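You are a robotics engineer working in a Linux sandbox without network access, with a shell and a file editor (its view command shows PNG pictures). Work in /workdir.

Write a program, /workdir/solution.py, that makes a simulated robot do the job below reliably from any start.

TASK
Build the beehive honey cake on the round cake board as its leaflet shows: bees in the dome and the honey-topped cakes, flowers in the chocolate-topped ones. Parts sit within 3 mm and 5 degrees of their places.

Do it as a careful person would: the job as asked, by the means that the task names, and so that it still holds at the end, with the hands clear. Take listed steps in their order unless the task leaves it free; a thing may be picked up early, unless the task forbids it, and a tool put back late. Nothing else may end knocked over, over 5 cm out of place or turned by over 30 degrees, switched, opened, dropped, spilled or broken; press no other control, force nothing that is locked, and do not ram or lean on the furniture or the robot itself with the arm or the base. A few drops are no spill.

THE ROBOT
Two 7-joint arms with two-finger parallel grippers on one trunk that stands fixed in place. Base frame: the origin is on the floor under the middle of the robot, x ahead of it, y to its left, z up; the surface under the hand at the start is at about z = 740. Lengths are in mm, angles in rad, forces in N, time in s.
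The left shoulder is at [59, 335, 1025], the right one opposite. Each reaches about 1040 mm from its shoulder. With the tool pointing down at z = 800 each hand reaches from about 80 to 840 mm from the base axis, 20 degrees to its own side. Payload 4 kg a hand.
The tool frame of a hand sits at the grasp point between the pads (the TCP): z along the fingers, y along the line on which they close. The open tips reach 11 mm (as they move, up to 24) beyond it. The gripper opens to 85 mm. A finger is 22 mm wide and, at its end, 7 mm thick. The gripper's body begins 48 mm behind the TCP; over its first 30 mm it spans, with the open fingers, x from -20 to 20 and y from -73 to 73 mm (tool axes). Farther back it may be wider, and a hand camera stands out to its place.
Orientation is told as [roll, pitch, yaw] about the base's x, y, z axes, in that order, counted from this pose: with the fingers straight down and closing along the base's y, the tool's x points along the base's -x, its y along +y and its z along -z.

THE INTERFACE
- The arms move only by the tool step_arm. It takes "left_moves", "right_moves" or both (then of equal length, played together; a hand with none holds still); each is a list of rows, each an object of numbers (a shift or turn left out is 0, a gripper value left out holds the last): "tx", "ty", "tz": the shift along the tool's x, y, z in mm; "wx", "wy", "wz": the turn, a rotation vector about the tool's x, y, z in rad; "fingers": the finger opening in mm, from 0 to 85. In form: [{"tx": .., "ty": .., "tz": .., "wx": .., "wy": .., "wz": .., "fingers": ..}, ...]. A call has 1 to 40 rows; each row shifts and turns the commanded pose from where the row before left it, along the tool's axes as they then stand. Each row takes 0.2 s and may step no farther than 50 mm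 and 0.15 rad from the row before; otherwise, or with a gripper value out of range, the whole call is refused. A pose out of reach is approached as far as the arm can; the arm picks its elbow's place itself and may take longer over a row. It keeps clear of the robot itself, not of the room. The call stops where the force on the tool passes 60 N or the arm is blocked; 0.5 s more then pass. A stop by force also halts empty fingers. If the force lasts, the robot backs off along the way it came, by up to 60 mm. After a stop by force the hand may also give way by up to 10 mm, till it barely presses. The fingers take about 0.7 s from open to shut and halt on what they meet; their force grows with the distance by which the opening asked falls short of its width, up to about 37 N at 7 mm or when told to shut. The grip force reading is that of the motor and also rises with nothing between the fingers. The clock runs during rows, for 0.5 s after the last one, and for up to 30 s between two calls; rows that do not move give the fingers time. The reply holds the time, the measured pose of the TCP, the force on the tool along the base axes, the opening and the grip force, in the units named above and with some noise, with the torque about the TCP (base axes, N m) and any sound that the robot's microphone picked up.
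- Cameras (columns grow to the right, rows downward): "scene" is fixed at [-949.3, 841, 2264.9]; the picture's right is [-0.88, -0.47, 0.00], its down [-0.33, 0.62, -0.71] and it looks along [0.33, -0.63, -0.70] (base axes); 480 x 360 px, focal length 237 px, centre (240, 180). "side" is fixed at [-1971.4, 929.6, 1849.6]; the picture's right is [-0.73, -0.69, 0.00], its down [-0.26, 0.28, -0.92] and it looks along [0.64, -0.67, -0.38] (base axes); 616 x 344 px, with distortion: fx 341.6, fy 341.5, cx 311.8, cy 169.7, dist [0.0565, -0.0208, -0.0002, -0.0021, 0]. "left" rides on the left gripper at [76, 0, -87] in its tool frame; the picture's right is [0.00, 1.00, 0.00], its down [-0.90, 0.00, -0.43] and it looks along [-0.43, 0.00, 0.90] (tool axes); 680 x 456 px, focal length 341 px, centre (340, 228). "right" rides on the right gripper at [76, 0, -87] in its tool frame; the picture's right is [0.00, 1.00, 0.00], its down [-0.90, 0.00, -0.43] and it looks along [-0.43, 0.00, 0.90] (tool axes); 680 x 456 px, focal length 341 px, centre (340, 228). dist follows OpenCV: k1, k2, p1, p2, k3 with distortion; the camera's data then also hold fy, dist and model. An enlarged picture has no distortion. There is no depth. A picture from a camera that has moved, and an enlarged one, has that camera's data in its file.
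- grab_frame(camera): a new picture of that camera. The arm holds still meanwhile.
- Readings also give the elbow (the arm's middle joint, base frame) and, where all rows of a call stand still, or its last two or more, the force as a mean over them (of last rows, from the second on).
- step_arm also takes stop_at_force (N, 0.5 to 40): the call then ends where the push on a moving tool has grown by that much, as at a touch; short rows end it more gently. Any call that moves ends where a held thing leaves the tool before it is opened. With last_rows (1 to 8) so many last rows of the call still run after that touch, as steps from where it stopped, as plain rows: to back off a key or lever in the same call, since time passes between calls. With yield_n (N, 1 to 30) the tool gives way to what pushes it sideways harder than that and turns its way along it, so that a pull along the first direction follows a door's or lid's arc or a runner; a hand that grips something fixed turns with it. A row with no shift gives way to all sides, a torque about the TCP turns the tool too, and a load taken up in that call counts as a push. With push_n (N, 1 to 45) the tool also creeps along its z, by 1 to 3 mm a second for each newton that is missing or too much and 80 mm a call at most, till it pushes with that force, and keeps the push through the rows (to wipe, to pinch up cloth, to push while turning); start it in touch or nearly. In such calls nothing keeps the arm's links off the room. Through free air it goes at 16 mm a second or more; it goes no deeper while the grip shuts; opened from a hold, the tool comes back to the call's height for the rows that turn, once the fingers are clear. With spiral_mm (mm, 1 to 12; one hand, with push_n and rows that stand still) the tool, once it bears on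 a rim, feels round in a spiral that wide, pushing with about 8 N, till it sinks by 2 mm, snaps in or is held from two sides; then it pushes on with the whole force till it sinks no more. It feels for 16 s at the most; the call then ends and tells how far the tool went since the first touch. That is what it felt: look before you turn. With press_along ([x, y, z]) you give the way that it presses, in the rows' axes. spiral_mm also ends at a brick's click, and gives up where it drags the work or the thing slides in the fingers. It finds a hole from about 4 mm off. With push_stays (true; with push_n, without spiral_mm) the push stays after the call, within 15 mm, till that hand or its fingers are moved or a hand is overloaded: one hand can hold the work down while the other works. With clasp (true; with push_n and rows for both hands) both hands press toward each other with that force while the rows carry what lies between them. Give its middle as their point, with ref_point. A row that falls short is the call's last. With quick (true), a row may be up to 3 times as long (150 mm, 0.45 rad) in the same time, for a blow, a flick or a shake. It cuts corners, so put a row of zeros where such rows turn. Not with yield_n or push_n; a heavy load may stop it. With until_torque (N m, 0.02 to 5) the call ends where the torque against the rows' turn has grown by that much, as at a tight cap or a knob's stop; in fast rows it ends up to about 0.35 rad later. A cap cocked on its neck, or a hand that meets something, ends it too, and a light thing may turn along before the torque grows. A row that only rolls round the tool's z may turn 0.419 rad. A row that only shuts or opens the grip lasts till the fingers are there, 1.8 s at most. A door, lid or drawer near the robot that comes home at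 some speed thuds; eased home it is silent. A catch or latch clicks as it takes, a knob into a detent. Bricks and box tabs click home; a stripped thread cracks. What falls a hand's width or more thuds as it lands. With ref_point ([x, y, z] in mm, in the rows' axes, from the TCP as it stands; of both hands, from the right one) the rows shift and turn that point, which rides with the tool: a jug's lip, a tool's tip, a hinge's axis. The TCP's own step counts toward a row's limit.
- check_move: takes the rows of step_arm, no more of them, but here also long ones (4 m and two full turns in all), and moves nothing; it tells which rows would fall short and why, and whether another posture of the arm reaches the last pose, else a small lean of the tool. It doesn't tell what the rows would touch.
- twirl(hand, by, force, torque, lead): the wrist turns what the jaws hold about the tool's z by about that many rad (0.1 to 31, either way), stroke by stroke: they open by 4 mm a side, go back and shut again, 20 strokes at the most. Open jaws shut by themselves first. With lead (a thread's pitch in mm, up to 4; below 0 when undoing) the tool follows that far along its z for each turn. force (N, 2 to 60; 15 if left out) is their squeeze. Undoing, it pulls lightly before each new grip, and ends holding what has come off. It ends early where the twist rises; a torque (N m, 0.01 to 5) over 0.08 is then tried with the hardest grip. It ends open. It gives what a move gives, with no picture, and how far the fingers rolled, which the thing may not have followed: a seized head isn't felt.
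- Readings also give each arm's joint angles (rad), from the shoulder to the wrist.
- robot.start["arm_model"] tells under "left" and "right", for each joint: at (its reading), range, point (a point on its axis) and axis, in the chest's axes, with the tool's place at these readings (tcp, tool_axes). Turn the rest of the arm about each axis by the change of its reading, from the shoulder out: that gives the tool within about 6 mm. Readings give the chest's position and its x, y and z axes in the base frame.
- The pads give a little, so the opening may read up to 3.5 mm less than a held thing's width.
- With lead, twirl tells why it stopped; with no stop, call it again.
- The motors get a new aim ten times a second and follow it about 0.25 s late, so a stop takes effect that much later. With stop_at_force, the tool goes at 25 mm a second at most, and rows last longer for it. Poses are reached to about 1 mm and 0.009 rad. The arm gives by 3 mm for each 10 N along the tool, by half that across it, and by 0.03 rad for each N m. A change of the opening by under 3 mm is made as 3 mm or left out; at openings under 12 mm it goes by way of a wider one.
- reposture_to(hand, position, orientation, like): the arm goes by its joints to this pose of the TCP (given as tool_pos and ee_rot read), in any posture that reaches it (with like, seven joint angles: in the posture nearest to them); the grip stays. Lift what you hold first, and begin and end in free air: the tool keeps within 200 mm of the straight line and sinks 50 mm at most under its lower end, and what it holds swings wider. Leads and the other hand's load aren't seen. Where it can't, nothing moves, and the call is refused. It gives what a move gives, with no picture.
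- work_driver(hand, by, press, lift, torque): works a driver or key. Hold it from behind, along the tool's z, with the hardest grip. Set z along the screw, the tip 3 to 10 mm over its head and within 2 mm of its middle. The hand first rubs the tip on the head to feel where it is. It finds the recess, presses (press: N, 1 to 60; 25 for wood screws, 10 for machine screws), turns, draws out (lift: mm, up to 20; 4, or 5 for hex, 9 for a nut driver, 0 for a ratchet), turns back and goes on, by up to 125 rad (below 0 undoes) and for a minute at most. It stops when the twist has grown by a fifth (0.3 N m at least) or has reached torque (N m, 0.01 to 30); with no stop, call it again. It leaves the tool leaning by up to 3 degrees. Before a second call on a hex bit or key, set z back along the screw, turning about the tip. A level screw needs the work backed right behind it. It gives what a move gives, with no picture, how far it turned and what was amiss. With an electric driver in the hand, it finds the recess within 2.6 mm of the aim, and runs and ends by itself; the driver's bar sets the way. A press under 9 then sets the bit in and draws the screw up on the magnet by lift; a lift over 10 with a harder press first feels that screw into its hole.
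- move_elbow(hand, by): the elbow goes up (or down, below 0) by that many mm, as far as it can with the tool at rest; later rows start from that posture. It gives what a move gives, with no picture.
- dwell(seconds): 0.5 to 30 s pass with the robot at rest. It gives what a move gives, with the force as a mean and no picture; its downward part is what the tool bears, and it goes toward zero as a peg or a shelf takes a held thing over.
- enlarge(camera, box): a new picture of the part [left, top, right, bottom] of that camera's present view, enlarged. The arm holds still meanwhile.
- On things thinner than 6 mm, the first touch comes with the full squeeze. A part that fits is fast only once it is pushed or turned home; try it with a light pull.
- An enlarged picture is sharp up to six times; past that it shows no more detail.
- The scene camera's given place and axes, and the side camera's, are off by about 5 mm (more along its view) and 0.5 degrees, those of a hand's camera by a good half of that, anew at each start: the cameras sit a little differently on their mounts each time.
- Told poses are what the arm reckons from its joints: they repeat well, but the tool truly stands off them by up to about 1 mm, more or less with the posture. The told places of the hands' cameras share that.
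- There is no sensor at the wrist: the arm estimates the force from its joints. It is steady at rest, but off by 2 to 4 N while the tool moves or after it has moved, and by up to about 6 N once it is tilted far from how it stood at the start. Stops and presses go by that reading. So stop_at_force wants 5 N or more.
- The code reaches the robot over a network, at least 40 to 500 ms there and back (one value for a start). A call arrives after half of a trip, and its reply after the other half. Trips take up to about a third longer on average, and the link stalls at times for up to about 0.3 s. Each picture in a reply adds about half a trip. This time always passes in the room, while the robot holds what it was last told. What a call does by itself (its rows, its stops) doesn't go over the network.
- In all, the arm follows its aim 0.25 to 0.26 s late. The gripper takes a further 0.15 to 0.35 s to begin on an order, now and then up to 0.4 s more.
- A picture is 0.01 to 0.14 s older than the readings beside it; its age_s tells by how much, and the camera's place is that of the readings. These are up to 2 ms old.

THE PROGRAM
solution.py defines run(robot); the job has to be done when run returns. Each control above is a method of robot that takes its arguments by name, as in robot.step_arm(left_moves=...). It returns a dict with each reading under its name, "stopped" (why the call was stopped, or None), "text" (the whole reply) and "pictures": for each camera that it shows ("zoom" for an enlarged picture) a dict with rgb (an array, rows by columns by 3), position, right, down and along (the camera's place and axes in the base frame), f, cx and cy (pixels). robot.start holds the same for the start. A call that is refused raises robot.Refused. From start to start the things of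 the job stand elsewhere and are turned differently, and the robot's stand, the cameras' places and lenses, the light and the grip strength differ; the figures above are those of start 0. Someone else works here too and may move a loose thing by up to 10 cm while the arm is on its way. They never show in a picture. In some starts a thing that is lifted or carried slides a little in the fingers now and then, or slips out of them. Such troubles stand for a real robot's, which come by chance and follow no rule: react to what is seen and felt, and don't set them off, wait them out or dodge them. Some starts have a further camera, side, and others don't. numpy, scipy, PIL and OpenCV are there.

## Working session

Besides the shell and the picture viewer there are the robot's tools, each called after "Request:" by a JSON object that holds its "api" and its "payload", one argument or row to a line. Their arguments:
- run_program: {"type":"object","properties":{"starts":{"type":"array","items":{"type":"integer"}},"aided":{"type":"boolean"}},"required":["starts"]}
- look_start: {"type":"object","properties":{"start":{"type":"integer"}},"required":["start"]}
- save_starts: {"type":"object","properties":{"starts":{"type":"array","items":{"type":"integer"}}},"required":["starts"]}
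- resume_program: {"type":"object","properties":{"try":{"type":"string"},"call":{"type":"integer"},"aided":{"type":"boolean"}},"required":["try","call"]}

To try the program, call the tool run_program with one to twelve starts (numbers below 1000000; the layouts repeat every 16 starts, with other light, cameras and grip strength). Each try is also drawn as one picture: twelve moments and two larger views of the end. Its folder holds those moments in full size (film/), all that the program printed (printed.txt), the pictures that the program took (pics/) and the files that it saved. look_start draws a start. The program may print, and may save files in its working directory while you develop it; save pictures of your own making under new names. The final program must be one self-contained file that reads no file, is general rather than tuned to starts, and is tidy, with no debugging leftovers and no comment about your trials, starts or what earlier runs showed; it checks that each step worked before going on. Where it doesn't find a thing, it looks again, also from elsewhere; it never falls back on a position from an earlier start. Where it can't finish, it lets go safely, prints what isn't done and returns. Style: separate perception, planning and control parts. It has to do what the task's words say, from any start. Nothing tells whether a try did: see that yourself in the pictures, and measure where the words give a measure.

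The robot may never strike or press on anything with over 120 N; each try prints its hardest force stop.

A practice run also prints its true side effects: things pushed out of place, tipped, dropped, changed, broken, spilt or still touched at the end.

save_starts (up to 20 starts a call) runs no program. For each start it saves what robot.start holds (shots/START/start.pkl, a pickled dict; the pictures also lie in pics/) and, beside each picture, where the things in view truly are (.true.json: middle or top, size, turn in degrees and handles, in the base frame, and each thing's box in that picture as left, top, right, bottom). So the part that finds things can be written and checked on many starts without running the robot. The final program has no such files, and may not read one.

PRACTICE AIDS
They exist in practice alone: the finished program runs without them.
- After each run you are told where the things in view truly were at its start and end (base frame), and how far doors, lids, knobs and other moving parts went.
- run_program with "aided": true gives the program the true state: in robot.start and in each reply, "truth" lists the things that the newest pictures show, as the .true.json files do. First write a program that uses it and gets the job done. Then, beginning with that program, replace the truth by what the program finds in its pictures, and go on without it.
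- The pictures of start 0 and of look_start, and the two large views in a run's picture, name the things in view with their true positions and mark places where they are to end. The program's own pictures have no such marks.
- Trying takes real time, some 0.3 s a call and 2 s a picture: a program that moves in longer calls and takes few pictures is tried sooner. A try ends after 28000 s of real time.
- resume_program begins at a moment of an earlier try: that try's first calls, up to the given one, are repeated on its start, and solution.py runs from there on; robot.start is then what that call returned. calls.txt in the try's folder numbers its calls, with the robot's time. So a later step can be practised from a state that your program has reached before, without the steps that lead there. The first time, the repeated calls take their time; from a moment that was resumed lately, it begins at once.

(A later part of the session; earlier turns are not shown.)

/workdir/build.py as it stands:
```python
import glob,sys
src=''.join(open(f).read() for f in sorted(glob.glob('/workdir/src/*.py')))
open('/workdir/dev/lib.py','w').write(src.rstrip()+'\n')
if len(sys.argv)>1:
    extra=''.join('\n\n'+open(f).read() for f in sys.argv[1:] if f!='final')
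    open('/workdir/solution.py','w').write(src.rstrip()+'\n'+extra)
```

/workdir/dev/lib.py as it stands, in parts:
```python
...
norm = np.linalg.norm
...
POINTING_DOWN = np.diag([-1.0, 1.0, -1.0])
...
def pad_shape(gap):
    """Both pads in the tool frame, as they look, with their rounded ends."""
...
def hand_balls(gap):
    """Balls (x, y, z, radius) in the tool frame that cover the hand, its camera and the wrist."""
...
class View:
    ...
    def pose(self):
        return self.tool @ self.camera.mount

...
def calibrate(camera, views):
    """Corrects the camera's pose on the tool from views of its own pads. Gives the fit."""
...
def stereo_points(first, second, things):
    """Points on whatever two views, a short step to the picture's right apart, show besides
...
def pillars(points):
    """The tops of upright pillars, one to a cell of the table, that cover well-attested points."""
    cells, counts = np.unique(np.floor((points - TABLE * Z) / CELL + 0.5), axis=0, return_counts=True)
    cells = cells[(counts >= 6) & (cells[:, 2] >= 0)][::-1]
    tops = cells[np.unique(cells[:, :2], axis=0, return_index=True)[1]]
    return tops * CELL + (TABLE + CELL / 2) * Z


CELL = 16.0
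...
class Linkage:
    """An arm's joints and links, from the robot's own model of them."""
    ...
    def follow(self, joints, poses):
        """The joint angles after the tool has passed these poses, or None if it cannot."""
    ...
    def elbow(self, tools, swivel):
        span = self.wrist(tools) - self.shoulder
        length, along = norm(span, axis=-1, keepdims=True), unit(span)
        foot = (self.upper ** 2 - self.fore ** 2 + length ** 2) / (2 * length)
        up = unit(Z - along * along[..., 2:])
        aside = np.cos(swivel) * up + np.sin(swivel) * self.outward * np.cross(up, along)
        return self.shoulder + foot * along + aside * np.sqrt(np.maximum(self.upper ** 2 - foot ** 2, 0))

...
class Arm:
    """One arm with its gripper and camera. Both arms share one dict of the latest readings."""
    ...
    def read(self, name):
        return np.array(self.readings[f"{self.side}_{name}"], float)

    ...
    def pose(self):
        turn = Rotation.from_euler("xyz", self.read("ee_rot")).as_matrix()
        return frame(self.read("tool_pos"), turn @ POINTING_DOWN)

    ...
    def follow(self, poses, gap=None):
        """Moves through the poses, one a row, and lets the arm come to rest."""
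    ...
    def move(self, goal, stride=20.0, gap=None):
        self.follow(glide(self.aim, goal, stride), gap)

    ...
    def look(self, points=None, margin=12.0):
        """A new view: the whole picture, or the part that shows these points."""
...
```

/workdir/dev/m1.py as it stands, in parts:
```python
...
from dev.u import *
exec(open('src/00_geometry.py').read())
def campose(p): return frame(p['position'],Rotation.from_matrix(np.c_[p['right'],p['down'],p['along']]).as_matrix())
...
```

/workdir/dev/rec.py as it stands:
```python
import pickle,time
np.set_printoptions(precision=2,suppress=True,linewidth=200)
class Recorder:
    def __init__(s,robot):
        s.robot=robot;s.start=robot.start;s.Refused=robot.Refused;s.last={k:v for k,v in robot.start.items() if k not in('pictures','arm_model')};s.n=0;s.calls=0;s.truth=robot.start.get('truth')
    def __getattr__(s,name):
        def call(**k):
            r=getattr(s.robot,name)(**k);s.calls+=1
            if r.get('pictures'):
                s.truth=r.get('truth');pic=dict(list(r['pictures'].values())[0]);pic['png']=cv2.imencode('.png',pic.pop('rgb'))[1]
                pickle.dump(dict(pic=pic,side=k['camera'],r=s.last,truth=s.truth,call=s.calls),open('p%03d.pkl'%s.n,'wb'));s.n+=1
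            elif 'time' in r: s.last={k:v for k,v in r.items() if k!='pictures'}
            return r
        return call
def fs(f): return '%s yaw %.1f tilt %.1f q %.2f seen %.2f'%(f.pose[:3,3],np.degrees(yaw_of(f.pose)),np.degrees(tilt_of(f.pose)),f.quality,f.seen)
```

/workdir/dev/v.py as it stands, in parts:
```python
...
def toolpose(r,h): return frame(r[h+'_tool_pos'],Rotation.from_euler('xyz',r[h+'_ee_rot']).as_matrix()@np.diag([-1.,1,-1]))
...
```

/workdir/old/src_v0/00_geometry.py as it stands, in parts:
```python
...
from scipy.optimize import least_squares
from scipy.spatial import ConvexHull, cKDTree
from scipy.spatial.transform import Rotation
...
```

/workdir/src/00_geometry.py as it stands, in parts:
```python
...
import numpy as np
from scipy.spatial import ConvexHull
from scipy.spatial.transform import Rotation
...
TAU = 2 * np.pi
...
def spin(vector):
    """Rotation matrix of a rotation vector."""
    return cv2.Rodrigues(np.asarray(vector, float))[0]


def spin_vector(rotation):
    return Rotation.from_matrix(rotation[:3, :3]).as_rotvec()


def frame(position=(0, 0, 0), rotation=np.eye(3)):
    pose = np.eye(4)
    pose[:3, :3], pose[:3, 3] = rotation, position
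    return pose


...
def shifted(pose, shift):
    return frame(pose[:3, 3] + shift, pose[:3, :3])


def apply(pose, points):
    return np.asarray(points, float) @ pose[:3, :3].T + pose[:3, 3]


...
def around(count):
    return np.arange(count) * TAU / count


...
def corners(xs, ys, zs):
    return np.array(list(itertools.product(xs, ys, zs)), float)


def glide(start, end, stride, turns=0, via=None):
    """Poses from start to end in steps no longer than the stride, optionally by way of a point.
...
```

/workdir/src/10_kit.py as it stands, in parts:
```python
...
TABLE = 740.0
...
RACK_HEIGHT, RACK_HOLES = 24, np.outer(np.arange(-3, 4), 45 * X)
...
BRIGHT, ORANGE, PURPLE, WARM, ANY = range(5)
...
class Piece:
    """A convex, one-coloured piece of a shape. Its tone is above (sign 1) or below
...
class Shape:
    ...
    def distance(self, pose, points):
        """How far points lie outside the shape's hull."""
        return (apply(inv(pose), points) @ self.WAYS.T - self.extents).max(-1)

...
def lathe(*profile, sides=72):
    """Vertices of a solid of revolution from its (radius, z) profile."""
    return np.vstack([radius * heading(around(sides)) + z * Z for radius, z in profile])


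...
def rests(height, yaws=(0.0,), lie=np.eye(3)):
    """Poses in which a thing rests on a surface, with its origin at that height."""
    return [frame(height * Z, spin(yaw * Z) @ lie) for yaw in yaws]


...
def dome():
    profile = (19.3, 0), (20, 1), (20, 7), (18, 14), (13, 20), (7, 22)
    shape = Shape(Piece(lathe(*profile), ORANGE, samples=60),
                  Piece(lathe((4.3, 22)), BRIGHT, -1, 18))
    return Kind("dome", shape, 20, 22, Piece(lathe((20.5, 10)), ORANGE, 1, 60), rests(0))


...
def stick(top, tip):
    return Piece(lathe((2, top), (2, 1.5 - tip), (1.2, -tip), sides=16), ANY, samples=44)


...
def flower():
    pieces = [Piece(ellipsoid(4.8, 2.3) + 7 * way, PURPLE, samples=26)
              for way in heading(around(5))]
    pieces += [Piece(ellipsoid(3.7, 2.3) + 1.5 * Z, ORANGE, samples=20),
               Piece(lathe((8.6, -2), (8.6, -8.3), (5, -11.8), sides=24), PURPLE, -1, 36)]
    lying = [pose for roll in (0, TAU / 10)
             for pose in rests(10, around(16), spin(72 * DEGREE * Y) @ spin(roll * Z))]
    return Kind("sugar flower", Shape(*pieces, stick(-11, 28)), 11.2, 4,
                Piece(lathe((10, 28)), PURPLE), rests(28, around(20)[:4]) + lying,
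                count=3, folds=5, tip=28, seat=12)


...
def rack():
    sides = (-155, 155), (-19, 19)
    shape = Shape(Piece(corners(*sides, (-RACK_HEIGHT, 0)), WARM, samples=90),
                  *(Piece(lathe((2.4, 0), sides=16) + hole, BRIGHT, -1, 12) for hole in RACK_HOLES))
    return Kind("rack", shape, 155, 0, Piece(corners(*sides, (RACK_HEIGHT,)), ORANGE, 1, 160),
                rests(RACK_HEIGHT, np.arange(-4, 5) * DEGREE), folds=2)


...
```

View /workdir/view/a.png

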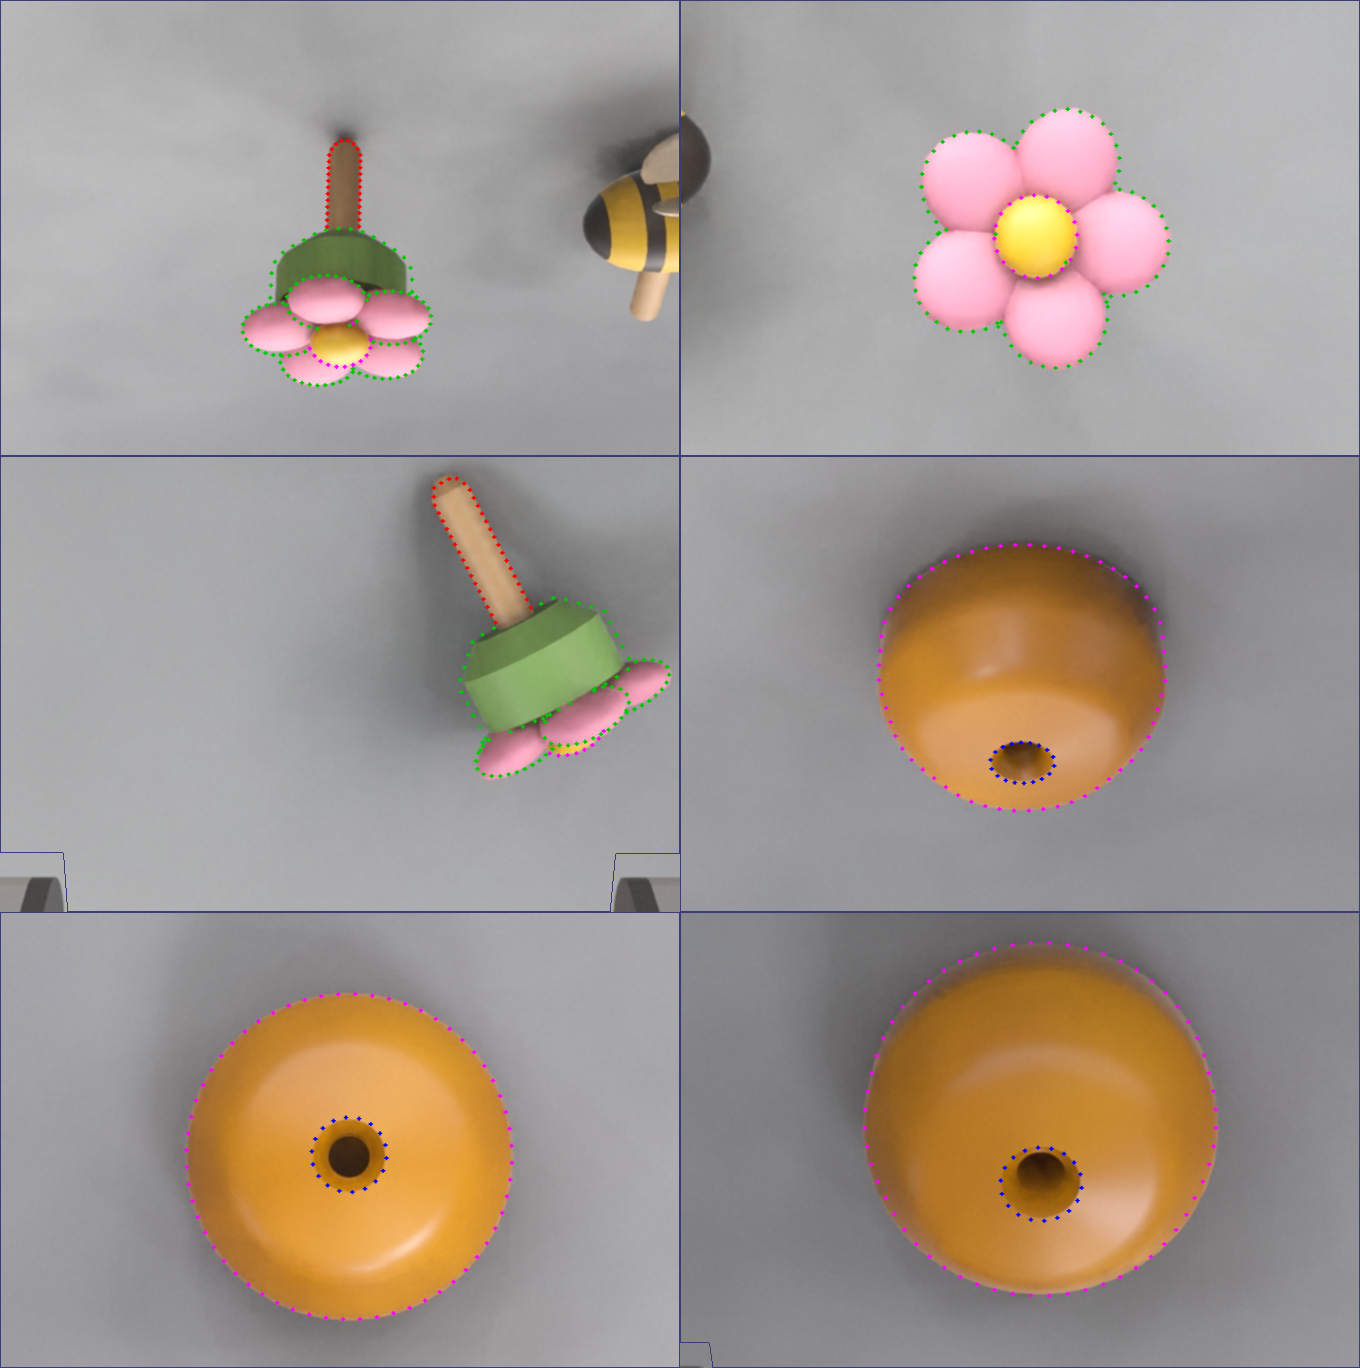

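```bash
cd /workdir && python3 - <<'E'
p='src/10_kit.py';s=open(p).read()
s=s.replace("lathe((8.6, -2), (8.6, -8.3), (5, -11.8), sides=24)","lathe((8, -1.5), (8, -8.5), (5, -11.5), sides=24)")
s=s.replace("""stick(-11, 28)), 11.2, 4,
                Piece(lathe((10, 28)), PURPLE), rests(28, around(20)[:4]) + lying,
                count=3, folds=5, tip=28, seat=12)""","""stick(-11, 27.5)), 11.2, 4,
                Piece(lathe((10, 27.5)), PURPLE), rests(27.5, around(20)[:4]) + lying,
                count=3, folds=5, tip=27.5, seat=11.5)""")
s=s.replace("Piece(lathe((4.3, 22)), BRIGHT","Piece(lathe((4, 22)), BRIGHT")
s=s.replace("""Shape(Piece(corners(*sides, (-RACK_HEIGHT, 0)), WARM, samples=90),
""","""Shape(Piece(corners(*sides, (0,)), ORANGE, samples=90),
                  Piece(corners(*sides, (-RACK_HEIGHT, 0))),
""")
open(p,'w').write(s)
p='src/00_geometry.py';s=open(p).read()
s=s.replace("import ConvexHull","import ConvexHull, cKDTree")
open(p,'w').write(s)
E
cat > src/32_world.py <<'E'
class World:
    """What stands on the table: the things of the kit, and pillars round everything else."""

    AMPLE = 40.0             # more room than this is not told apart

    def __init__(self):
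        self.things = []
        self.set_clutter(np.empty((0, 3)))

    def set_clutter(self, tops):
        cells = [(x, y, z) for x, y, top in tops for z in np.arange(top, TABLE - CELL / 2, -CELL)]
        self.clutter = cKDTree(np.reshape(cells, (-1, 3)))

    def room(self, poses, balls, without=()):
        """The least room that the balls have at each of the poses; the table doesn't count."""
        poses = np.reshape(poses, (-1, 4, 4))
        points = (balls[:, :3] @ poses[:, :3, :3].swapaxes(1, 2) + poses[:, None, :3, 3]).reshape(-1, 3)
        radii = np.tile(balls[:, 3], len(poses))
        apart = self.clutter.query(points, distance_upper_bound=110)[0] - 0.6 * CELL
        for thing in self.things:
            if thing not in without:
                shape, offsets = thing.kind.shape, points - thing.position
                near = np.einsum("ij,ij->i", offsets, offsets) < (shape.reach + radii + self.AMPLE) ** 2
                apart[near] = np.minimum(apart[near], shape.distance(thing.pose, points[near]))
        return np.minimum(apart - radii, self.AMPLE).reshape(len(poses), len(balls)).min(1)


def ways(start, goal):
    """Paths from one tool pose to another that go up, across and down; low ones come first."""
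    middle = (start[:3, 3] + goal[:3, 3]) / 2
    detours = [(rise, back) for rise in (0, 35, 70, 110, 160, 220, 290) for back in (0, 120, 240)]
    for rise, back in sorted(detours, key=lambda detour: detour[0] + detour[1] / 2):
        cruise = min(start[2, 3], goal[2, 3]) + rise
        first, last = (shifted(pose, max(0, cruise - pose[2, 3]) * Z) for pose in (start, goal))
        via = np.r_[middle[0] - back, middle[1], (first[2, 3] + last[2, 3]) / 2]
        up = glide(start, first, STRIDE) if cruise > start[2, 3] else []
        down = glide(last, goal, STRIDE) if cruise > goal[2, 3] else []
        yield [up + glide(first, last, STRIDE, turns, via) + down for turns in (0, 1, -1)]


def route(world, linkage, joints, start, goal, balls, without=()):
    """A free path that the arm can follow, and the joint angles at its end; or None."""
    needed = min(22.0, world.room([start, goal], balls, without).min() - 2)
    for paths in ways(start, goal):
        for path in sorted(paths, key=len)[:2]:
            lowest = min((apply(pose, balls[:, :3])[:, 2] - balls[:, 3]).min() for pose in path)
            if lowest > TABLE + 10 and world.room(path, balls, without).min() >= needed:
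                end = linkage.follow(joints, path)
                if end is not None:
                    return path, end
    return None


STRIDE = 40.0


E
cat > dev/e3.py <<'E'
def run(robot):
    robot=Recorder(robot);rd=dict(robot.start);A={s:Arm(robot,s,rd) for s in('left','right')};W=World()
    def travel(a,G,gap):
        B=np.vstack([hand_balls(gap),hand_balls(a.gap)]);rm=W.room(G,B)[0];t0=time.process_time()
        r=rm>25 and route(W,a.linkage,a.joints,a.aim,G,B)
        if not r: print('no way',a.side,G[:3,3],rm);return False
        try: a.follow(r[0],gap)
        except Mishap as e: print('mishap',e,G[:3,3]);return False
        e=abs(r[1]-a.joints).max()
        if e>.15 or time.process_time()-t0>1: print(a.side,G[:3,3],len(r[0]),'pred err %.2f'%e,'cpu %.1f'%(time.process_time()-t0))
        return True
    def pads(a): return [a.look(apply(a.pose,p.vertices),5) for p in pad_shape(85).pieces]
    def park(a,yaw): return frame((330,540*a.linkage.outward,1040),spin(yaw*Z)@POINTING_DOWN)
    for a in A.values():
        V=pads(a);travel(a,park(a,0),85);V+=pads(a);f=calibrate(a.camera,V);print('cal',a.side,f.pose[:3,3],1000*spin_vector(f.pose),round(f.quality,2))
    pickle.dump({h:a.camera.mount for h,a in A.items()},open('mounts.pkl','wb'))
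    pts=[]
    for s,ys in (('right',(-400,-80)),('left',(470,170))):
        a=A[s]
        for i,(x,z,yaw,lean) in enumerate(((400,1030,0,0),(570,1090,TAU/2,1.1),(620,1030,TAU/2,0),(740,1030,TAU/2,.55))):
            for y in (ys[::-1] if i%2 else ys):
                G=frame((x,y,z),spin(-lean*Y)@spin(yaw*Z)@POINTING_DOWN)
                if travel(a,G,0):
                    u=a.look();a.move(shifted(G,40*Y),45);v=a.look()
                    pts.append(stereo_points(u,v,[]));W.set_clutter(pillars(np.vstack(pts))-CELL/2*Z)
        travel(a,park(a,TAU/2),0)
    print('time',rd['time'],'cpu',time.process_time())
E
python3 build.py dev/rec.py dev/e3.py
```

```text
(no output)
```

Request:
{"api": "run_program", "payload": {
  "starts": [2,3,4,5,6,7],
  "aided": true
}}

```text
start 2: the program ran to its end; ended at 91 s after 62 calls; force stops 0; side effects: none; picture: runs/009_start2/film.png
truly, at the start (base frame, mm): round cake board middle [619.0, 47.0, 753.0], turned -89.0 degrees; doorway cake layer middle [463.0, 438.0, 748.0], turned -132.0 degrees; widest plain cake layer middle [640.0, 268.0, 748.0], turned -177.0 degrees; wide cake layer middle [804.0, 395.0, 748.0], turned 60.0 degrees; medium cake layer middle [507.0, 274.0, 748.0], turned -174.0 degrees; narrow cake layer middle [743.0, -218.0, 748.0], turned 2.0 degrees; solid cake layer middle [663.0, -350.0, 748.0], turned -6.0 degrees; glazed cake dome middle [575.0, -467.0, 751.0], turned -152.0 degrees; honey-topped comb cake middle [796.0, -318.0, 756.0], turned 45.0 degrees; chocolate-topped comb cake middle [398.0, 44.0, 756.0], turned 35.0 degrees; honey-topped comb cake middle [655.0, -220.0, 756.0], turned -63.0 degrees; chocolate-topped comb cake middle [402.0, -414.0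, 756.0], turned 67.0 degrees; honey-topped comb cake middle [704.0, -123.0, 756.0], turned -88.0 degrees; chocolate-topped comb cake middle [594.0, -139.0, 756.0], turned -170.0 degrees; sugar bee middle [430.0, -254.0, 747.0], turned 63.0 degrees; sugar flower middle [384.0, -177.0, 756.0], turned 16.0 degrees
truly, at the end (base frame, mm): round cake board middle [619.0, 47.0, 753.0], turned -89.0 degrees; doorway cake layer middle [463.0, 438.0, 748.0], turned -132.0 degrees; widest plain cake layer middle [640.0, 268.0, 748.0], turned -177.0 degrees; wide cake layer middle [804.0, 395.0, 748.0], turned 60.0 degrees; medium cake layer middle [507.0, 274.0, 748.0], turned -174.0 degrees; narrow cake layer middle [743.0, -218.0, 748.0], turned 2.0 degrees; solid cake layer middle [663.0, -350.0, 748.0], turned -6.0 degrees; glazed cake dome middle [575.0, -467.0, 751.0], turned -152.0 degrees; honey-topped comb cake middle [796.0, -318.0, 756.0], turned 45.0 degrees; chocolate-topped comb cake middle [398.0, 44.0, 756.0], turned 35.0 degrees; honey-topped comb cake middle [655.0, -220.0, 756.0], turned -63.0 degrees; chocolate-topped comb cake middle [402.0, -414.0, 756.0], turned 67.0 degrees; honey-topped comb cake middle [704.0, -123.0, 756.0], turned -88.0 degrees; chocolate-topped comb cake middle [594.0, -139.0, 756.0], turned -170.0 degrees; sugar bee middle [430.0, -254.0, 747.0], turned 63.0 degrees; beehive honey cake leaflet middle [877.0, 74.0, 873.0], turned -88.0 degrees
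no way left [ 330.  540. 1040.] 40.0
cal left [-3.76 -2.41  2.62] [-4.92 -1.32  0.39] 0.82
cal right [-1.22 -0.16 -4.85] [-1.98 -9.43 -1.67] 0.97
no way right [ 400.  -80. 1030.] 40.0
no way right [ 620. -400. 1030.] 40.0
right [ 620.  -80. 1030.] 9 pred err 1.11 cpu 0.0
no way left [ 400.  470. 1030.] 40.0
left [ 620.  470. 1030.] 8 pred err 0.25 cpu 0.0
left [ 620.  170. 1030.] 49 pred err 0.83 cpu 0.1
no way left [ 740.  470. 1030.] 40.0
no way left [ 330.  540. 1040.] 40.0
time 90.4 cpu 4.924268596

start 3: the program ran to its end; ended at 58 s after 52 calls; force stops 0; side effects: none; picture: runs/009_start3/film.png
truly, at the start (base frame, mm): round cake board middle [655.0, 0.0, 753.0], turned -90.0 degrees; doorway cake layer middle [427.0, 326.0, 748.0], turned -157.0 degrees; widest plain cake layer middle [740.0, 211.0, 748.0], turned -88.0 degrees; wide cake layer middle [621.0, 393.0, 748.0], turned -91.0 degrees; medium cake layer middle [593.0, 249.0, 748.0], turned -103.0 degrees; narrow cake layer middle [770.0, -184.0, 748.0], turned -84.0 degrees; solid cake layer middle [724.0, -401.0, 748.0], turned 123.0 degrees; glazed cake dome middle [782.0, -301.0, 751.0], turned -10.0 degrees; honey-topped comb cake middle [362.0, -307.0, 756.0], turned 141.0 degrees; chocolate-topped comb cake middle [680.0, -176.0, 756.0], turned -63.0 degrees; honey-topped comb cake middle [885.0, -325.0, 756.0], turned 142.0 degrees; chocolate-topped comb cake middle [372.0, -412.0, 756.0], turned -9.0 degrees; honey-topped comb cake middle [714.0, -311.0, 756.0], turned -94.0 degrees; chocolate-topped comb cake middle [398.0, -219.0, 756.0], turned -30.0 degrees; sugar bee middle [479.0, 46.0, 747.0], turned -78.0 degrees; sugar flower middle [465.0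, -16.0, 756.0], turned -18.0 degrees
truly, at the end (base frame, mm): round cake board middle [655.0, 0.0, 753.0], turned -90.0 degrees; doorway cake layer middle [427.0, 326.0, 748.0], turned -157.0 degrees; widest plain cake layer middle [740.0, 211.0, 748.0], turned -88.0 degrees; wide cake layer middle [621.0, 393.0, 748.0], turned -91.0 degrees; medium cake layer middle [593.0, 249.0, 748.0], turned -103.0 degrees; narrow cake layer middle [770.0, -184.0, 748.0], turned -84.0 degrees; solid cake layer middle [724.0, -401.0, 748.0], turned 123.0 degrees; honey-topped comb cake middle [362.0, -307.0, 756.0], turned 141.0 degrees; chocolate-topped comb cake middle [680.0, -176.0, 756.0], turned -63.0 degrees; honey-topped comb cake middle [885.0, -325.0, 756.0], turned 142.0 degrees; chocolate-topped comb cake middle [372.0, -412.0, 756.0], turned -9.0 degrees; honey-topped comb cake middle [714.0, -311.0, 756.0], turned -94.0 degrees; chocolate-topped comb cake middle [398.0, -219.0, 756.0], turned -30.0 degrees; doorway gable cookie middle [710.0, 485.0, 795.0], turned -90.0 degrees; window gable cookie middle [765.0, 485.0, 795.0], turned -90.0 degrees; small cookie holder middle [738.0, 485.0, 747.0], turned -90.0 degrees
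no way left [ 330.  540. 1040.] 40.0
cal left [-0.3   0.6   4.04] [-4.77 -5.16 -0.79] 0.7
cal right [ 2.71  0.68 -4.22] [3.   1.54 0.78] 0.83
no way right [ 400.  -80. 1030.] 40.0
right [ 570. -400. 1090.] 12 pred err 0.20 cpu 0.0
no way right [ 620.  -80. 1030.] 40.0
no way right [ 740.  -80. 1030.] 40.0
no way left [ 400.  470. 1030.] 40.0
left [ 620.  470. 1030.] 8 pred err 0.24 cpu 0.0
no way left [ 620.  170. 1030.] 8.7275357934736
no way left [ 740.  170. 1030.] -7.209963475062004
no way left [ 330.  540. 1040.] 40.0
time 57.6 cpu 4.628756494

start 4: the program ran to its end; ended at 88 s after 58 calls; force stops 0; side effects: none; picture: runs/009_start4/film.png
truly, at the start (base frame, mm): round cake board middle [605.0, 100.0, 753.0], turned -90.0 degrees; doorway cake layer middle [532.0, 479.0, 748.0], turned 60.0 degrees; widest plain cake layer middle [688.0, 300.0, 748.0], turned -93.0 degrees; wide cake layer middle [711.0, 455.0, 748.0], turned -84.0 degrees; medium cake layer middle [549.0, 309.0, 748.0], turned -109.0 degrees; narrow cake layer middle [768.0, -155.0, 748.0], turned -90.0 degrees; solid cake layer middle [871.0, -233.0, 748.0], turned -63.0 degrees; glazed cake dome middle [597.0, -383.0, 751.0], turned 80.0 degrees; honey-topped comb cake middle [663.0, -231.0, 756.0], turned -170.0 degrees; chocolate-topped comb cake middle [584.0, -88.0, 756.0], turned 159.0 degrees; honey-topped comb cake middle [758.0, -387.0, 756.0], turned -54.0 degrees; chocolate-topped comb cake middle [555.0, -202.0, 756.0], turned 112.0 degrees; honey-topped comb cake middle [671.0, -344.0, 756.0], turned -140.0 degrees; chocolate-topped comb cake middle [577.0, -278.0, 756.0], turned -178.0 degrees; sugar bee middle [384.0, -216.0, 747.0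], turned 81.0 degrees; sugar flower middle [386.0, 8.0, 756.0], turned -102.0 degrees
truly, at the end (base frame, mm): round cake board middle [605.0, 100.0, 753.0], turned -90.0 degrees; doorway cake layer middle [532.0, 479.0, 748.0], turned 60.0 degrees; widest plain cake layer middle [688.0, 300.0, 748.0], turned -93.0 degrees; wide cake layer middle [711.0, 455.0, 748.0], turned -84.0 degrees; medium cake layer middle [549.0, 309.0, 748.0], turned -109.0 degrees; narrow cake layer middle [768.0, -155.0, 748.0], turned -90.0 degrees; solid cake layer middle [871.0, -233.0, 748.0], turned -63.0 degrees; glazed cake dome middle [597.0, -383.0, 751.0], turned 80.0 degrees; honey-topped comb cake middle [663.0, -231.0, 756.0], turned -170.0 degrees; chocolate-topped comb cake middle [584.0, -88.0, 756.0], turned 159.0 degrees; honey-topped comb cake middle [758.0, -387.0, 756.0], turned -54.0 degrees; chocolate-topped comb cake middle [555.0, -202.0, 756.0], turned 112.0 degrees; honey-topped comb cake middle [671.0, -344.0, 756.0], turned -140.0 degrees; chocolate-topped comb cake middle [577.0, -278.0, 756.0], turned -178.0 degrees; sugar bee middle [384.0, -216.0, 747.0], turned 81.0 degrees; sugar bee middle [433.0, -399.0, 747.0], turned -131.0 degrees
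no way left [ 330.  540. 1040.] 40.0
cal left [-1.05 -1.07 -4.62] [-2.21  1.14  1.27] 0.93
cal right [ 0.08  1.5  -1.35] [-1.53 -8.42 -7.38] 0.88
no way right [ 400. -400. 1030.] 40.0
no way right [ 400.  -80. 1030.] 40.0
right [ 570. -400. 1090.] 14 pred err 0.86 cpu 0.0
no way right [ 620. -400. 1030.] 40.0
no way left [ 400.  470. 1030.] 40.0
left [ 620.  470. 1030.] 8 pred err 0.26 cpu 0.0
left [ 620.  170. 1030.] 49 pred err 0.80 cpu 0.1
no way left [ 740.  470. 1030.] 40.0
no way left [ 330.  540. 1040.] 40.0
time 88.1 cpu 4.817146657

start 5: the program ran to its end; ended at 96 s after 58 calls; force stops 0; side effects: none; picture: runs/009_start5/film.png
truly, at the start (base frame, mm): round cake board middle [641.0, 156.0, 753.0], turned -89.0 degrees; doorway cake layer middle [590.0, 532.0, 748.0], turned 87.0 degrees; widest plain cake layer middle [716.0, 365.0, 748.0], turned -78.0 degrees; wide cake layer middle [754.0, 507.0, 748.0], turned -93.0 degrees; medium cake layer middle [559.0, 382.0, 748.0], turned -66.0 degrees; narrow cake layer middle [964.0, -122.0, 748.0], turned -156.0 degrees; solid cake layer middle [847.0, -294.0, 748.0], turned 8.0 degrees; glazed cake dome middle [684.0, -202.0, 751.0], turned -120.0 degrees; honey-topped comb cake middle [464.0, 118.0, 756.0], turned 98.0 degrees; chocolate-topped comb cake middle [678.0, -60.0, 756.0], turned 140.0 degrees; honey-topped comb cake middle [767.0, -69.0, 756.0], turned 166.0 degrees; chocolate-topped comb cake middle [611.0, -177.0, 756.0], turned -84.0 degrees; honey-topped comb cake middle [437.0, -145.0, 756.0], turned -145.0 degrees; chocolate-topped comb cake middle [429.0, -348.0, 756.0], turned 43.0 degrees; sugar bee middle [681.0, -266.0, 747.0], turned -53.0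 degrees; sugar flower middle [598.0, -260.0, 756.0], turned -4.0 degrees
truly, at the end (base frame, mm): round cake board middle [641.0, 156.0, 753.0], turned -89.0 degrees; doorway cake layer middle [590.0, 532.0, 748.0], turned 87.0 degrees; widest plain cake layer middle [716.0, 365.0, 748.0], turned -78.0 degrees; wide cake layer middle [754.0, 507.0, 748.0], turned -93.0 degrees; medium cake layer middle [559.0, 382.0, 748.0], turned -66.0 degrees; narrow cake layer middle [964.0, -122.0, 748.0], turned -156.0 degrees; solid cake layer middle [847.0, -294.0, 748.0], turned 8.0 degrees; glazed cake dome middle [684.0, -202.0, 751.0], turned -120.0 degrees; honey-topped comb cake middle [464.0, 118.0, 756.0], turned 98.0 degrees; chocolate-topped comb cake middle [678.0, -60.0, 756.0], turned 140.0 degrees; honey-topped comb cake middle [767.0, -69.0, 756.0], turned 166.0 degrees; chocolate-topped comb cake middle [611.0, -177.0, 756.0], turned -84.0 degrees; honey-topped comb cake middle [437.0, -145.0, 756.0], turned -145.0 degrees; chocolate-topped comb cake middle [429.0, -348.0, 756.0], turned 43.0 degrees; doorway gable cookie middle [710.0, 635.0, 795.0], turned -90.0 degrees; window gable cookie middle [765.0, 635.0, 795.0], turned -90.0 degrees
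cal left [-1.37  1.21 -4.6 ] [ 3.17 -2.54  0.91] 0.88
cal right [ 3.3  -1.91 -1.73] [-1.61  3.05 -4.86] 0.88
no way right [ 400.  -80. 1030.] 40.0
right [ 570. -400. 1090.] 14 pred err 1.54 cpu 0.0
no way right [ 620. -400. 1030.] 40.0
no way left [ 620.  470. 1030.] 40.0
no way left [ 620.  170. 1030.] 40.0
no way left [ 740.  170. 1030.] 40.0
left [ 740.  470. 1030.] 5 pred err 0.31 cpu 0.0
no way left [ 330.  540. 1040.] 40.0
time 95.1 cpu 5.795019868

start 6: the program ran to its end; ended at 86 s after 62 calls; force stops 0; side effects: none; picture: runs/009_start6/film.png
truly, at the start (base frame, mm): round cake board middle [637.0, 147.0, 753.0], turned -89.0 degrees; doorway cake layer middle [586.0, 485.0, 748.0], turned -102.0 degrees; widest plain cake layer middle [748.0, 353.0, 748.0], turned -91.0 degrees; wide cake layer middle [768.0, 511.0, 748.0], turned -1.0 degrees; medium cake layer middle [563.0, 338.0, 748.0], turned -86.0 degrees; narrow cake layer middle [790.0, -55.0, 748.0], turned -90.0 degrees; solid cake layer middle [800.0, -324.0, 748.0], turned -145.0 degrees; glazed cake dome middle [787.0, -216.0, 751.0], turned -141.0 degrees; honey-topped comb cake middle [690.0, -247.0, 756.0], turned -99.0 degrees; chocolate-topped comb cake middle [648.0, -55.0, 756.0], turned -97.0 degrees; honey-topped comb cake middle [712.0, -167.0, 756.0], turned -109.0 degrees; chocolate-topped comb cake middle [628.0, -166.0, 756.0], turned -64.0 degrees; honey-topped comb cake middle [510.0, -363.0, 756.0], turned 153.0 degrees; chocolate-topped comb cake middle [369.0, -96.0, 756.0], turned -76.0 degrees; sugar bee middle [488.0, -215.0, 747.0], turned 152.0 degrees; sugar flower middle [457.0, 50.0, 756.0], turned 126.0 degrees
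truly, at the end (base frame, mm): round cake board middle [637.0, 147.0, 753.0], turned -89.0 degrees; doorway cake layer middle [586.0, 485.0, 748.0], turned -102.0 degrees; widest plain cake layer middle [748.0, 353.0, 748.0], turned -91.0 degrees; wide cake layer middle [768.0, 511.0, 748.0], turned -1.0 degrees; medium cake layer middle [563.0, 338.0, 748.0], turned -86.0 degrees; narrow cake layer middle [790.0, -55.0, 748.0], turned -90.0 degrees; solid cake layer middle [800.0, -324.0, 748.0], turned -145.0 degrees; glazed cake dome middle [787.0, -216.0, 751.0], turned -141.0 degrees; honey-topped comb cake middle [690.0, -247.0, 756.0], turned -99.0 degrees; chocolate-topped comb cake middle [648.0, -55.0, 756.0], turned -97.0 degrees; honey-topped comb cake middle [712.0, -167.0, 756.0], turned -109.0 degrees; chocolate-topped comb cake middle [628.0, -166.0, 756.0], turned -64.0 degrees; honey-topped comb cake middle [510.0, -363.0, 756.0], turned 153.0 degrees; chocolate-topped comb cake middle [369.0, -96.0, 756.0], turned -76.0 degrees; sugar bee middle [905.0, -115.0, 747.0], turned 176.0 degrees; star die middle [355.0, -478.0, 763.0], turned -90.0 degrees
no way left [ 330.  540. 1040.] 40.0
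cal left [-0.66 -1.37  0.1 ] [ 2.03  3.19 -3.62] 0.81
cal right [-1.13  2.32  6.62] [ 3.47  0.25 -3.62] 0.76
no way right [ 400.  -80. 1030.] 40.0
no way right [ 620. -400. 1030.] 40.0
right [ 620.  -80. 1030.] 9 pred err 0.75 cpu 0.0
no way left [ 400.  470. 1030.] 40.0
left [ 620.  470. 1030.] 8 pred err 0.23 cpu 0.0
left [ 620.  170. 1030.] 49 pred err 0.83 cpu 0.1
no way left [ 740.  470. 1030.] 40.0
no way left [ 330.  540. 1040.] 40.0
time 85.8 cpu 4.944295915

start 7: the program ran to its end; ended at 95 s after 58 calls; force stops 0; side effects: none; picture: runs/009_start7/film.png
truly, at the start (base frame, mm): round cake board middle [610.0, 100.0, 753.0], turned -89.0 degrees; doorway cake layer middle [546.0, 452.0, 748.0], turned -171.0 degrees; widest plain cake layer middle [683.0, 302.0, 748.0], turned -85.0 degrees; wide cake layer middle [829.0, 453.0, 748.0], turned 111.0 degrees; medium cake layer middle [401.0, 355.0, 748.0], turned -82.0 degrees; narrow cake layer middle [693.0, -130.0, 748.0], turned -143.0 degrees; solid cake layer middle [678.0, -309.0, 748.0], turned -170.0 degrees; glazed cake dome middle [602.0, -371.0, 751.0], turned 20.0 degrees; honey-topped comb cake middle [605.0, -454.0, 756.0], turned 84.0 degrees; chocolate-topped comb cake middle [387.0, -253.0, 756.0], turned -87.0 degrees; honey-topped comb cake middle [369.0, -331.0, 756.0], turned -104.0 degrees; chocolate-topped comb cake middle [385.0, 104.0, 756.0], turned -115.0 degrees; honey-topped comb cake middle [877.0, -181.0, 756.0], turned 132.0 degrees; chocolate-topped comb cake middle [736.0, -232.0, 756.0], turned -72.0 degrees; sugar bee middle [440.0, 261.0, 747.0], turned 133.0 degrees; sugar flower middle [373.0, -32.0, 756.0], turned -137.0 degrees
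truly, at the end (base frame, mm): round cake board middle [610.0, 100.0, 753.0], turned -89.0 degrees; doorway cake layer middle [546.0, 452.0, 748.0], turned -171.0 degrees; widest plain cake layer middle [683.0, 302.0, 748.0], turned -85.0 degrees; wide cake layer middle [829.0, 453.0, 748.0], turned 111.0 degrees; medium cake layer middle [401.0, 355.0, 748.0], turned -82.0 degrees; narrow cake layer middle [693.0, -130.0, 748.0], turned -143.0 degrees; solid cake layer middle [678.0, -309.0, 748.0], turned -170.0 degrees; glazed cake dome middle [602.0, -371.0, 751.0], turned 20.0 degrees; honey-topped comb cake middle [605.0, -454.0, 756.0], turned 84.0 degrees; chocolate-topped comb cake middle [387.0, -253.0, 756.0], turned -87.0 degrees; honey-topped comb cake middle [369.0, -331.0, 756.0], turned -104.0 degrees; chocolate-topped comb cake middle [385.0, 104.0, 756.0], turned -115.0 degrees; honey-topped comb cake middle [877.0, -181.0, 756.0], turned 132.0 degrees; chocolate-topped comb cake middle [736.0, -232.0, 756.0], turned -72.0 degrees; sugar bee middle [558.0, -137.0, 747.0], turned 120.0 degrees; sugar bee middle [427.0, -194.0, 747.0], turned -13.0 degrees
no way left [ 330.  540. 1040.] 40.0
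cal left [-2.42 -0.13  1.79] [-1.81 -6.83  2.65] 0.71
cal right [-1.63 -0.04  3.1 ] [-0.64 -0.82  4.27] 0.79
no way right [ 400. -400. 1030.] 40.0
no way right [ 400.  -80. 1030.] 40.0
right [ 570. -400. 1090.] 14 pred err 0.51 cpu 0.0
no way right [ 620. -400. 1030.] 40.0
no way left [ 400.  470. 1030.] 40.0
left [ 620.  470. 1030.] 8 pred err 0.27 cpu 0.0
left [ 620.  170. 1030.] 49 pred err 0.86 cpu 0.1
no way left [ 740.  470. 1030.] 40.0
no way left [ 330.  540. 1040.] 40.0
time 94.8 cpu 4.933810056
```

```bash
cd /workdir && cat > dev/k1.py <<'E'
from dev.v import *
def links(s):
    d=pickle.load(open(f'shots/{s}/start.pkl','rb'));chest=frame(d['chest position'],np.array(d['chest axes']).T)
    return d,{h:Linkage(d['arm_model'][h],chest) for h in('left','right')}
if __name__=='__main__':
  for s in (2,5):
    d,L=links(s);print(s,d['left_joint angles'],d['right_joint angles'],d['chest position'],L['left'].limits.T)
    last=None
    for i in range(Run(f'009_start{s}').n):
        p=ld(i,f'009_start{s}');h=p['side'];r=p['r'];pos=np.array(r[h+'_tool_pos'])
        if last is not None and norm(pos-last)<50: continue
        last=pos;T=toolpose(r,h);print(i,h,pos.round(),T[:3,2].round(1),T[:3,0].round(1),np.array(r[h+'_joint angles']),np.array(r[h+'_elbow']).round(),L[h].elbow(T,.35).round())
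E
python3 -m dev.k1; grep -rh -A6 "check_move" runs/00[2-7]*/printed.txt | head -20; grep -rh -i "fall short\|falls short\|fell short" runs/00[2-7]*/printed.txt | head -8
```

```text
2 [0.075, 0.295, -0.518, 1.422, 0.145, 1.463, 2.55] [-0.517, 0.604, -1.185, 1.562, 0.567, 1.361, 2.414] [0.0, -0.1, 1024.7] [[-3.05 -2.2  -3.05  0.03 -3.05 -2.04 -3.05]
 [ 3.05  2.2   3.05  2.53  3.05  2.04  3.05]]
0 left [ 435.  148. 1086.] [ 0.  0. -1.] [-1.  0.  0.] [ 0.07  0.29 -0.52  1.42  0.14  1.46  2.55] [ 179.  327. 1428.] [ 200.  355. 1421.]
1 right [ 486. -244. 1003.] [ 0.  0. -1.] [-1.  0.  0.] [-0.52  0.6  -1.19  1.56  0.57  1.36  2.41] [ 259. -454. 1375.] [ 223. -388. 1408.]
2 left [ 435.  148. 1086.] [ 0.  0. -1.] [-1.  0.  0.] [ 0.07  0.29 -0.52  1.42  0.14  1.46  2.55] [ 179.  327. 1428.] [ 200.  355. 1421.]
6 right [ 486. -244. 1003.] [ 0.  0. -1.] [-1.  0.  0.] [-0.52  0.6  -1.19  1.56  0.57  1.36  2.41] [ 259. -454. 1375.] [ 223. -388. 1408.]
8 right [ 330. -541. 1039.] [-0.  0. -1.] [-1. -0.  0.] [-0.62  0.1   0.06  1.77 -0.01  1.27 -2.46] [  92. -359. 1443.] [  43. -442. 1431.]
10 right [ 400. -400. 1029.] [ 0.  0. -1.] [-1.  0.  0.] [-0.41  0.13 -0.23  1.78  0.03  1.23 -2.97] [ 106. -356. 1442.] [ 102. -440. 1430.]
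12 right [ 570.  -80. 1090.] [ 0.9  0.  -0.5] [ 0.5 -0.   0.9] [ 0.44  0.28 -0.46  2.01  1.68  0.84 -2.1 ] [ 166. -287. 1430.] [ 211. -319. 1416.]
14 right [ 570. -400. 1089.] [ 0.9  0.  -0.5] [ 0.5 -0.   0.9] [-0.18  0.04  0.12  2.29  0.81 -0.38 -0.64] [  75. -338. 1445.] [  57. -446. 1431.]
16 right [ 620.  -80. 1030.] [ 0.  0. -1.] [1. 0. 0.] [ 0.51  0.79  0.27  0.73 -0.19  1.64 -0.33] [ 325. -189. 1320.] [ 354. -246. 1310.]
18 right [ 740.  -80. 1030.] [ 0.5  0.  -0.9] [ 0.9 -0.   0.5] [ 0.65  0.7   0.43  1.08 -0.1   0.89 -0.34] [ 281. -170. 1345.] [ 331. -270. 1338.]
20 right [ 740. -401. 1029.] [ 0.5 -0.  -0.9] [ 0.9 -0.   0.5] [-0.01  0.56  0.22  1.31 -0.3   0.76  0.33] [ 283. -337. 1382.] [ 275. -437. 1370.]
22 left [ 400.  170. 1030.] [-0.  0. -1.] [-1. -0.  0.] [ 0.02  0.23 -0.52  1.69  0.12  1.26  2.58] [ 151.  335. 1436.] [ 181.  378. 1425.]
24 left [ 570.  169. 1090.] [ 0.9  0.  -0.5] [ 0.5 -0.   0.9] [ 0.3   0.14 -0.33  2.18  1.87  0.6  -2.2 ] [ 116.  319. 1442.] [ 175.  383. 1427.]
26 left [ 570.  469. 1090.] [ 0.9  0.  -0.5] [ 0.5 -0.   0.9] [-0.24  0.09  0.33  2.22  1.21 -0.55 -0.9 ] [  99.  345. 1444.] [  51.  452. 1429.]
28 left [ 620.  469. 1031.] [ 0. -0. -1.] [1. 0. 0.] [ 0.06  0.73  0.74  0.95  2.67 -1.6  -2.63] [ 345.  319. 1334.] [ 307.  452. 1345.]
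30 left [ 620.  170. 1030.] [ 0. -0. -1.] [1. 0. 0.] [ 0.43  0.7   0.37  0.92  2.9  -1.55  3.  ] [ 310.  220. 1345.] [ 338.  310. 1340.]
32 left [ 740.  169. 1030.] [ 0.5  0.  -0.9] [0.9 0.  0.5] [ 0.54  0.62  0.44  1.22  2.97 -0.81  2.99] [ 276.  209. 1365.] [ 316.  326. 1359.]
5 [-0.562, 0.641, -1.307, 1.531, 0.62, 1.447, 2.37] [-0.127, 0.557, -0.801, 1.346, 0.396, 1.401, 2.478] [-0.1, -0.1, 1024.8] [[-3.05 -2.2  -3.05  0.03 -3.05 -2.04 -3.05]
 [ 3.05  2.2   3.05  2.53  3.05  2.04  3.05]]
0 left [ 483.  248. 1021.] [ 0.  0. -1.] [-1.  0.  0.] [-0.56  0.64 -1.31  1.53  0.62  1.45  2.37] [ 263.  470. 1366.] [ 214.  390. 1411.]
1 right [ 516. -170. 1024.] [ 0.  0. -1.] [-1.  0.  0.] [-0.13  0.56 -0.8   1.35  0.4   1.4   2.48] [ 276. -365. 1385.] [ 261. -344. 1394.]
2 left [ 483.  248. 1021.] [ 0.  0. -1.] [-1.  0.  0.] [-0.56  0.64 -1.31  1.53  0.62  1.45  2.37] [ 263.  470. 1366.] [ 214.  390. 1411.]
4 left [ 329.  539. 1040.] [ 0.  0. -1.] [-1.  0.  0.] [-1.64  0.79 -1.84  1.75  0.75  1.63  2.89] [  26.  622. 1327.] [  42.  441. 1432.]
6 right [ 516. -169. 1024.] [ 0.  0. -1.] [-1.  0.  0.] [-0.13  0.56 -0.8   1.35  0.4   1.4   2.48] [ 276. -365. 1385.] [ 261. -344. 1394.]
8 right [ 330. -540. 1038.] [ 0.  0. -1.] [-1. -0. -0.] [-0.35  0.09  0.35  1.79 -0.04  1.26 -2.43] [  97. -350. 1443.] [  43. -442. 1432.]
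10 right [ 400. -400. 1028.] [-0. -0. -1.] [-1.  0.  0.] [-0.06  0.12  0.16  1.79 -0.02  1.23 -2.92] [ 111. -339. 1442.] [ 104. -440. 1430.]
12 right [ 570.  -79. 1087.] [ 0.9 -0.  -0.5] [ 0.5 -0.   0.9] [ 0.58  0.27 -0.28  2.02  1.67  0.79 -2.12] [ 154. -274. 1431.] [ 213. -318. 1416.]
14 right [ 571. -400. 1088.] [ 0.9  0.  -0.5] [0.5 0.  0.9] [ 1.52 -0.5   1.42  2.32  2.29  0.43 -1.93] [  62. -527. 1397.] [  58. -446. 1431.]
16 right [ 621.  -80. 1028.] [ 0. -0. -1.] [1. 0. 0.] [ 0.61  0.82  0.58  0.73 -0.41  1.67 -0.23] [ 318. -158. 1309.] [ 356. -246. 1310.]
18 right [ 740.  -80. 1028.] [ 0.5  0.  -0.9] [0.9 0.  0.5] [ 0.78  0.75  0.73  1.09 -0.38  0.92 -0.18] [ 271. -131. 1330.] [ 333. -270. 1338.]
20 right [ 740. -400. 1028.] [ 0.5  0.  -0.9] [0.9 0.  0.5] [ 0.17  0.58  0.53  1.32 -0.55  0.81  0.5 ] [ 293. -298. 1374.] [ 277. -437. 1370.]
22 left [ 400.  469. 1030.] [ 0.  0. -1.] [-1. -0. -0.] [-1.33  0.73 -1.69  1.71  0.73  1.54  2.72] [ 113.  602. 1342.] [  97.  450. 1428.]
24 left [ 399.  170. 1030.] [ 0. -0. -1.] [-1.  0.  0.] [-0.48  0.54 -1.43  1.68  0.54  1.4   2.12] [ 242.  438. 1389.] [ 179.  377. 1425.]
26 left [ 570.  169. 1090.] [ 0.9 -0.  -0.5] [ 0.5 -0.   0.9] [-0.18  0.22 -0.91  2.16  1.86  0.74 -2.13] [ 144.  354. 1436.] [ 172.  383. 1427.]
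28 left [ 570.  469. 1090.] [ 0.9 -0.  -0.5] [ 0.5 -0.   0.9] [-0.67  0.1  -0.14  2.21  1.18 -0.5  -0.86] [  90.  361. 1443.] [  51.  453. 1429.]
30 left [ 740.  469. 1030.] [ 0.5  0.  -0.9] [0.9 0.  0.5] [ 0.04  0.62  0.56  1.26  2.48 -0.88 -2.49] [ 307.  325. 1366.] [ 271.  463. 1363.]
{'stopped': None, 'text': 'right hand would fall short: row 1 (row 1: joint 4 at its end (1 is at the shoulder); short by 207.0 mm and 0.0 rad; no clear posture reaches the last pose from here)', 'right hand would fall short': 'row 1 (row 1: joint 4 at its end (1 is at the shoulder); short by 207.0 mm and 0.0 rad; no clear posture reaches the last pose from here)'}
{'stopped': None, 'text': 'right hand would fall short: row 1 (row 1: joint 6, 7 at its end (1 is at the shoulder); short by 1.0 mm and 1.257 rad; another posture of the arm reaches the last pose)', 'right hand would fall short': 'row 1 (row 1: joint 6, 7 at its end (1 is at the shoulder); short by 1.0 mm and 1.257 rad; another posture of the arm reaches the last pose)'}
{'stopped': None, 'text': 'right hand would fall short: row 1 (row 1: the arm would meet the other arm; short by 83.0 mm and 0.0 rad; no clear posture reaches the last pose from here; it does with the tool turned by [0.524, 0.0, 0.0] rad about the base axes)', 'right hand would fall short': 'row 1 (row 1: the arm would meet the other arm; short by 83.0 mm and 0.0 rad; no clear posture reaches the last pose from here; it does with the tool turned by [0.524, 0.0, 0.0] rad about the base axes)'}
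```

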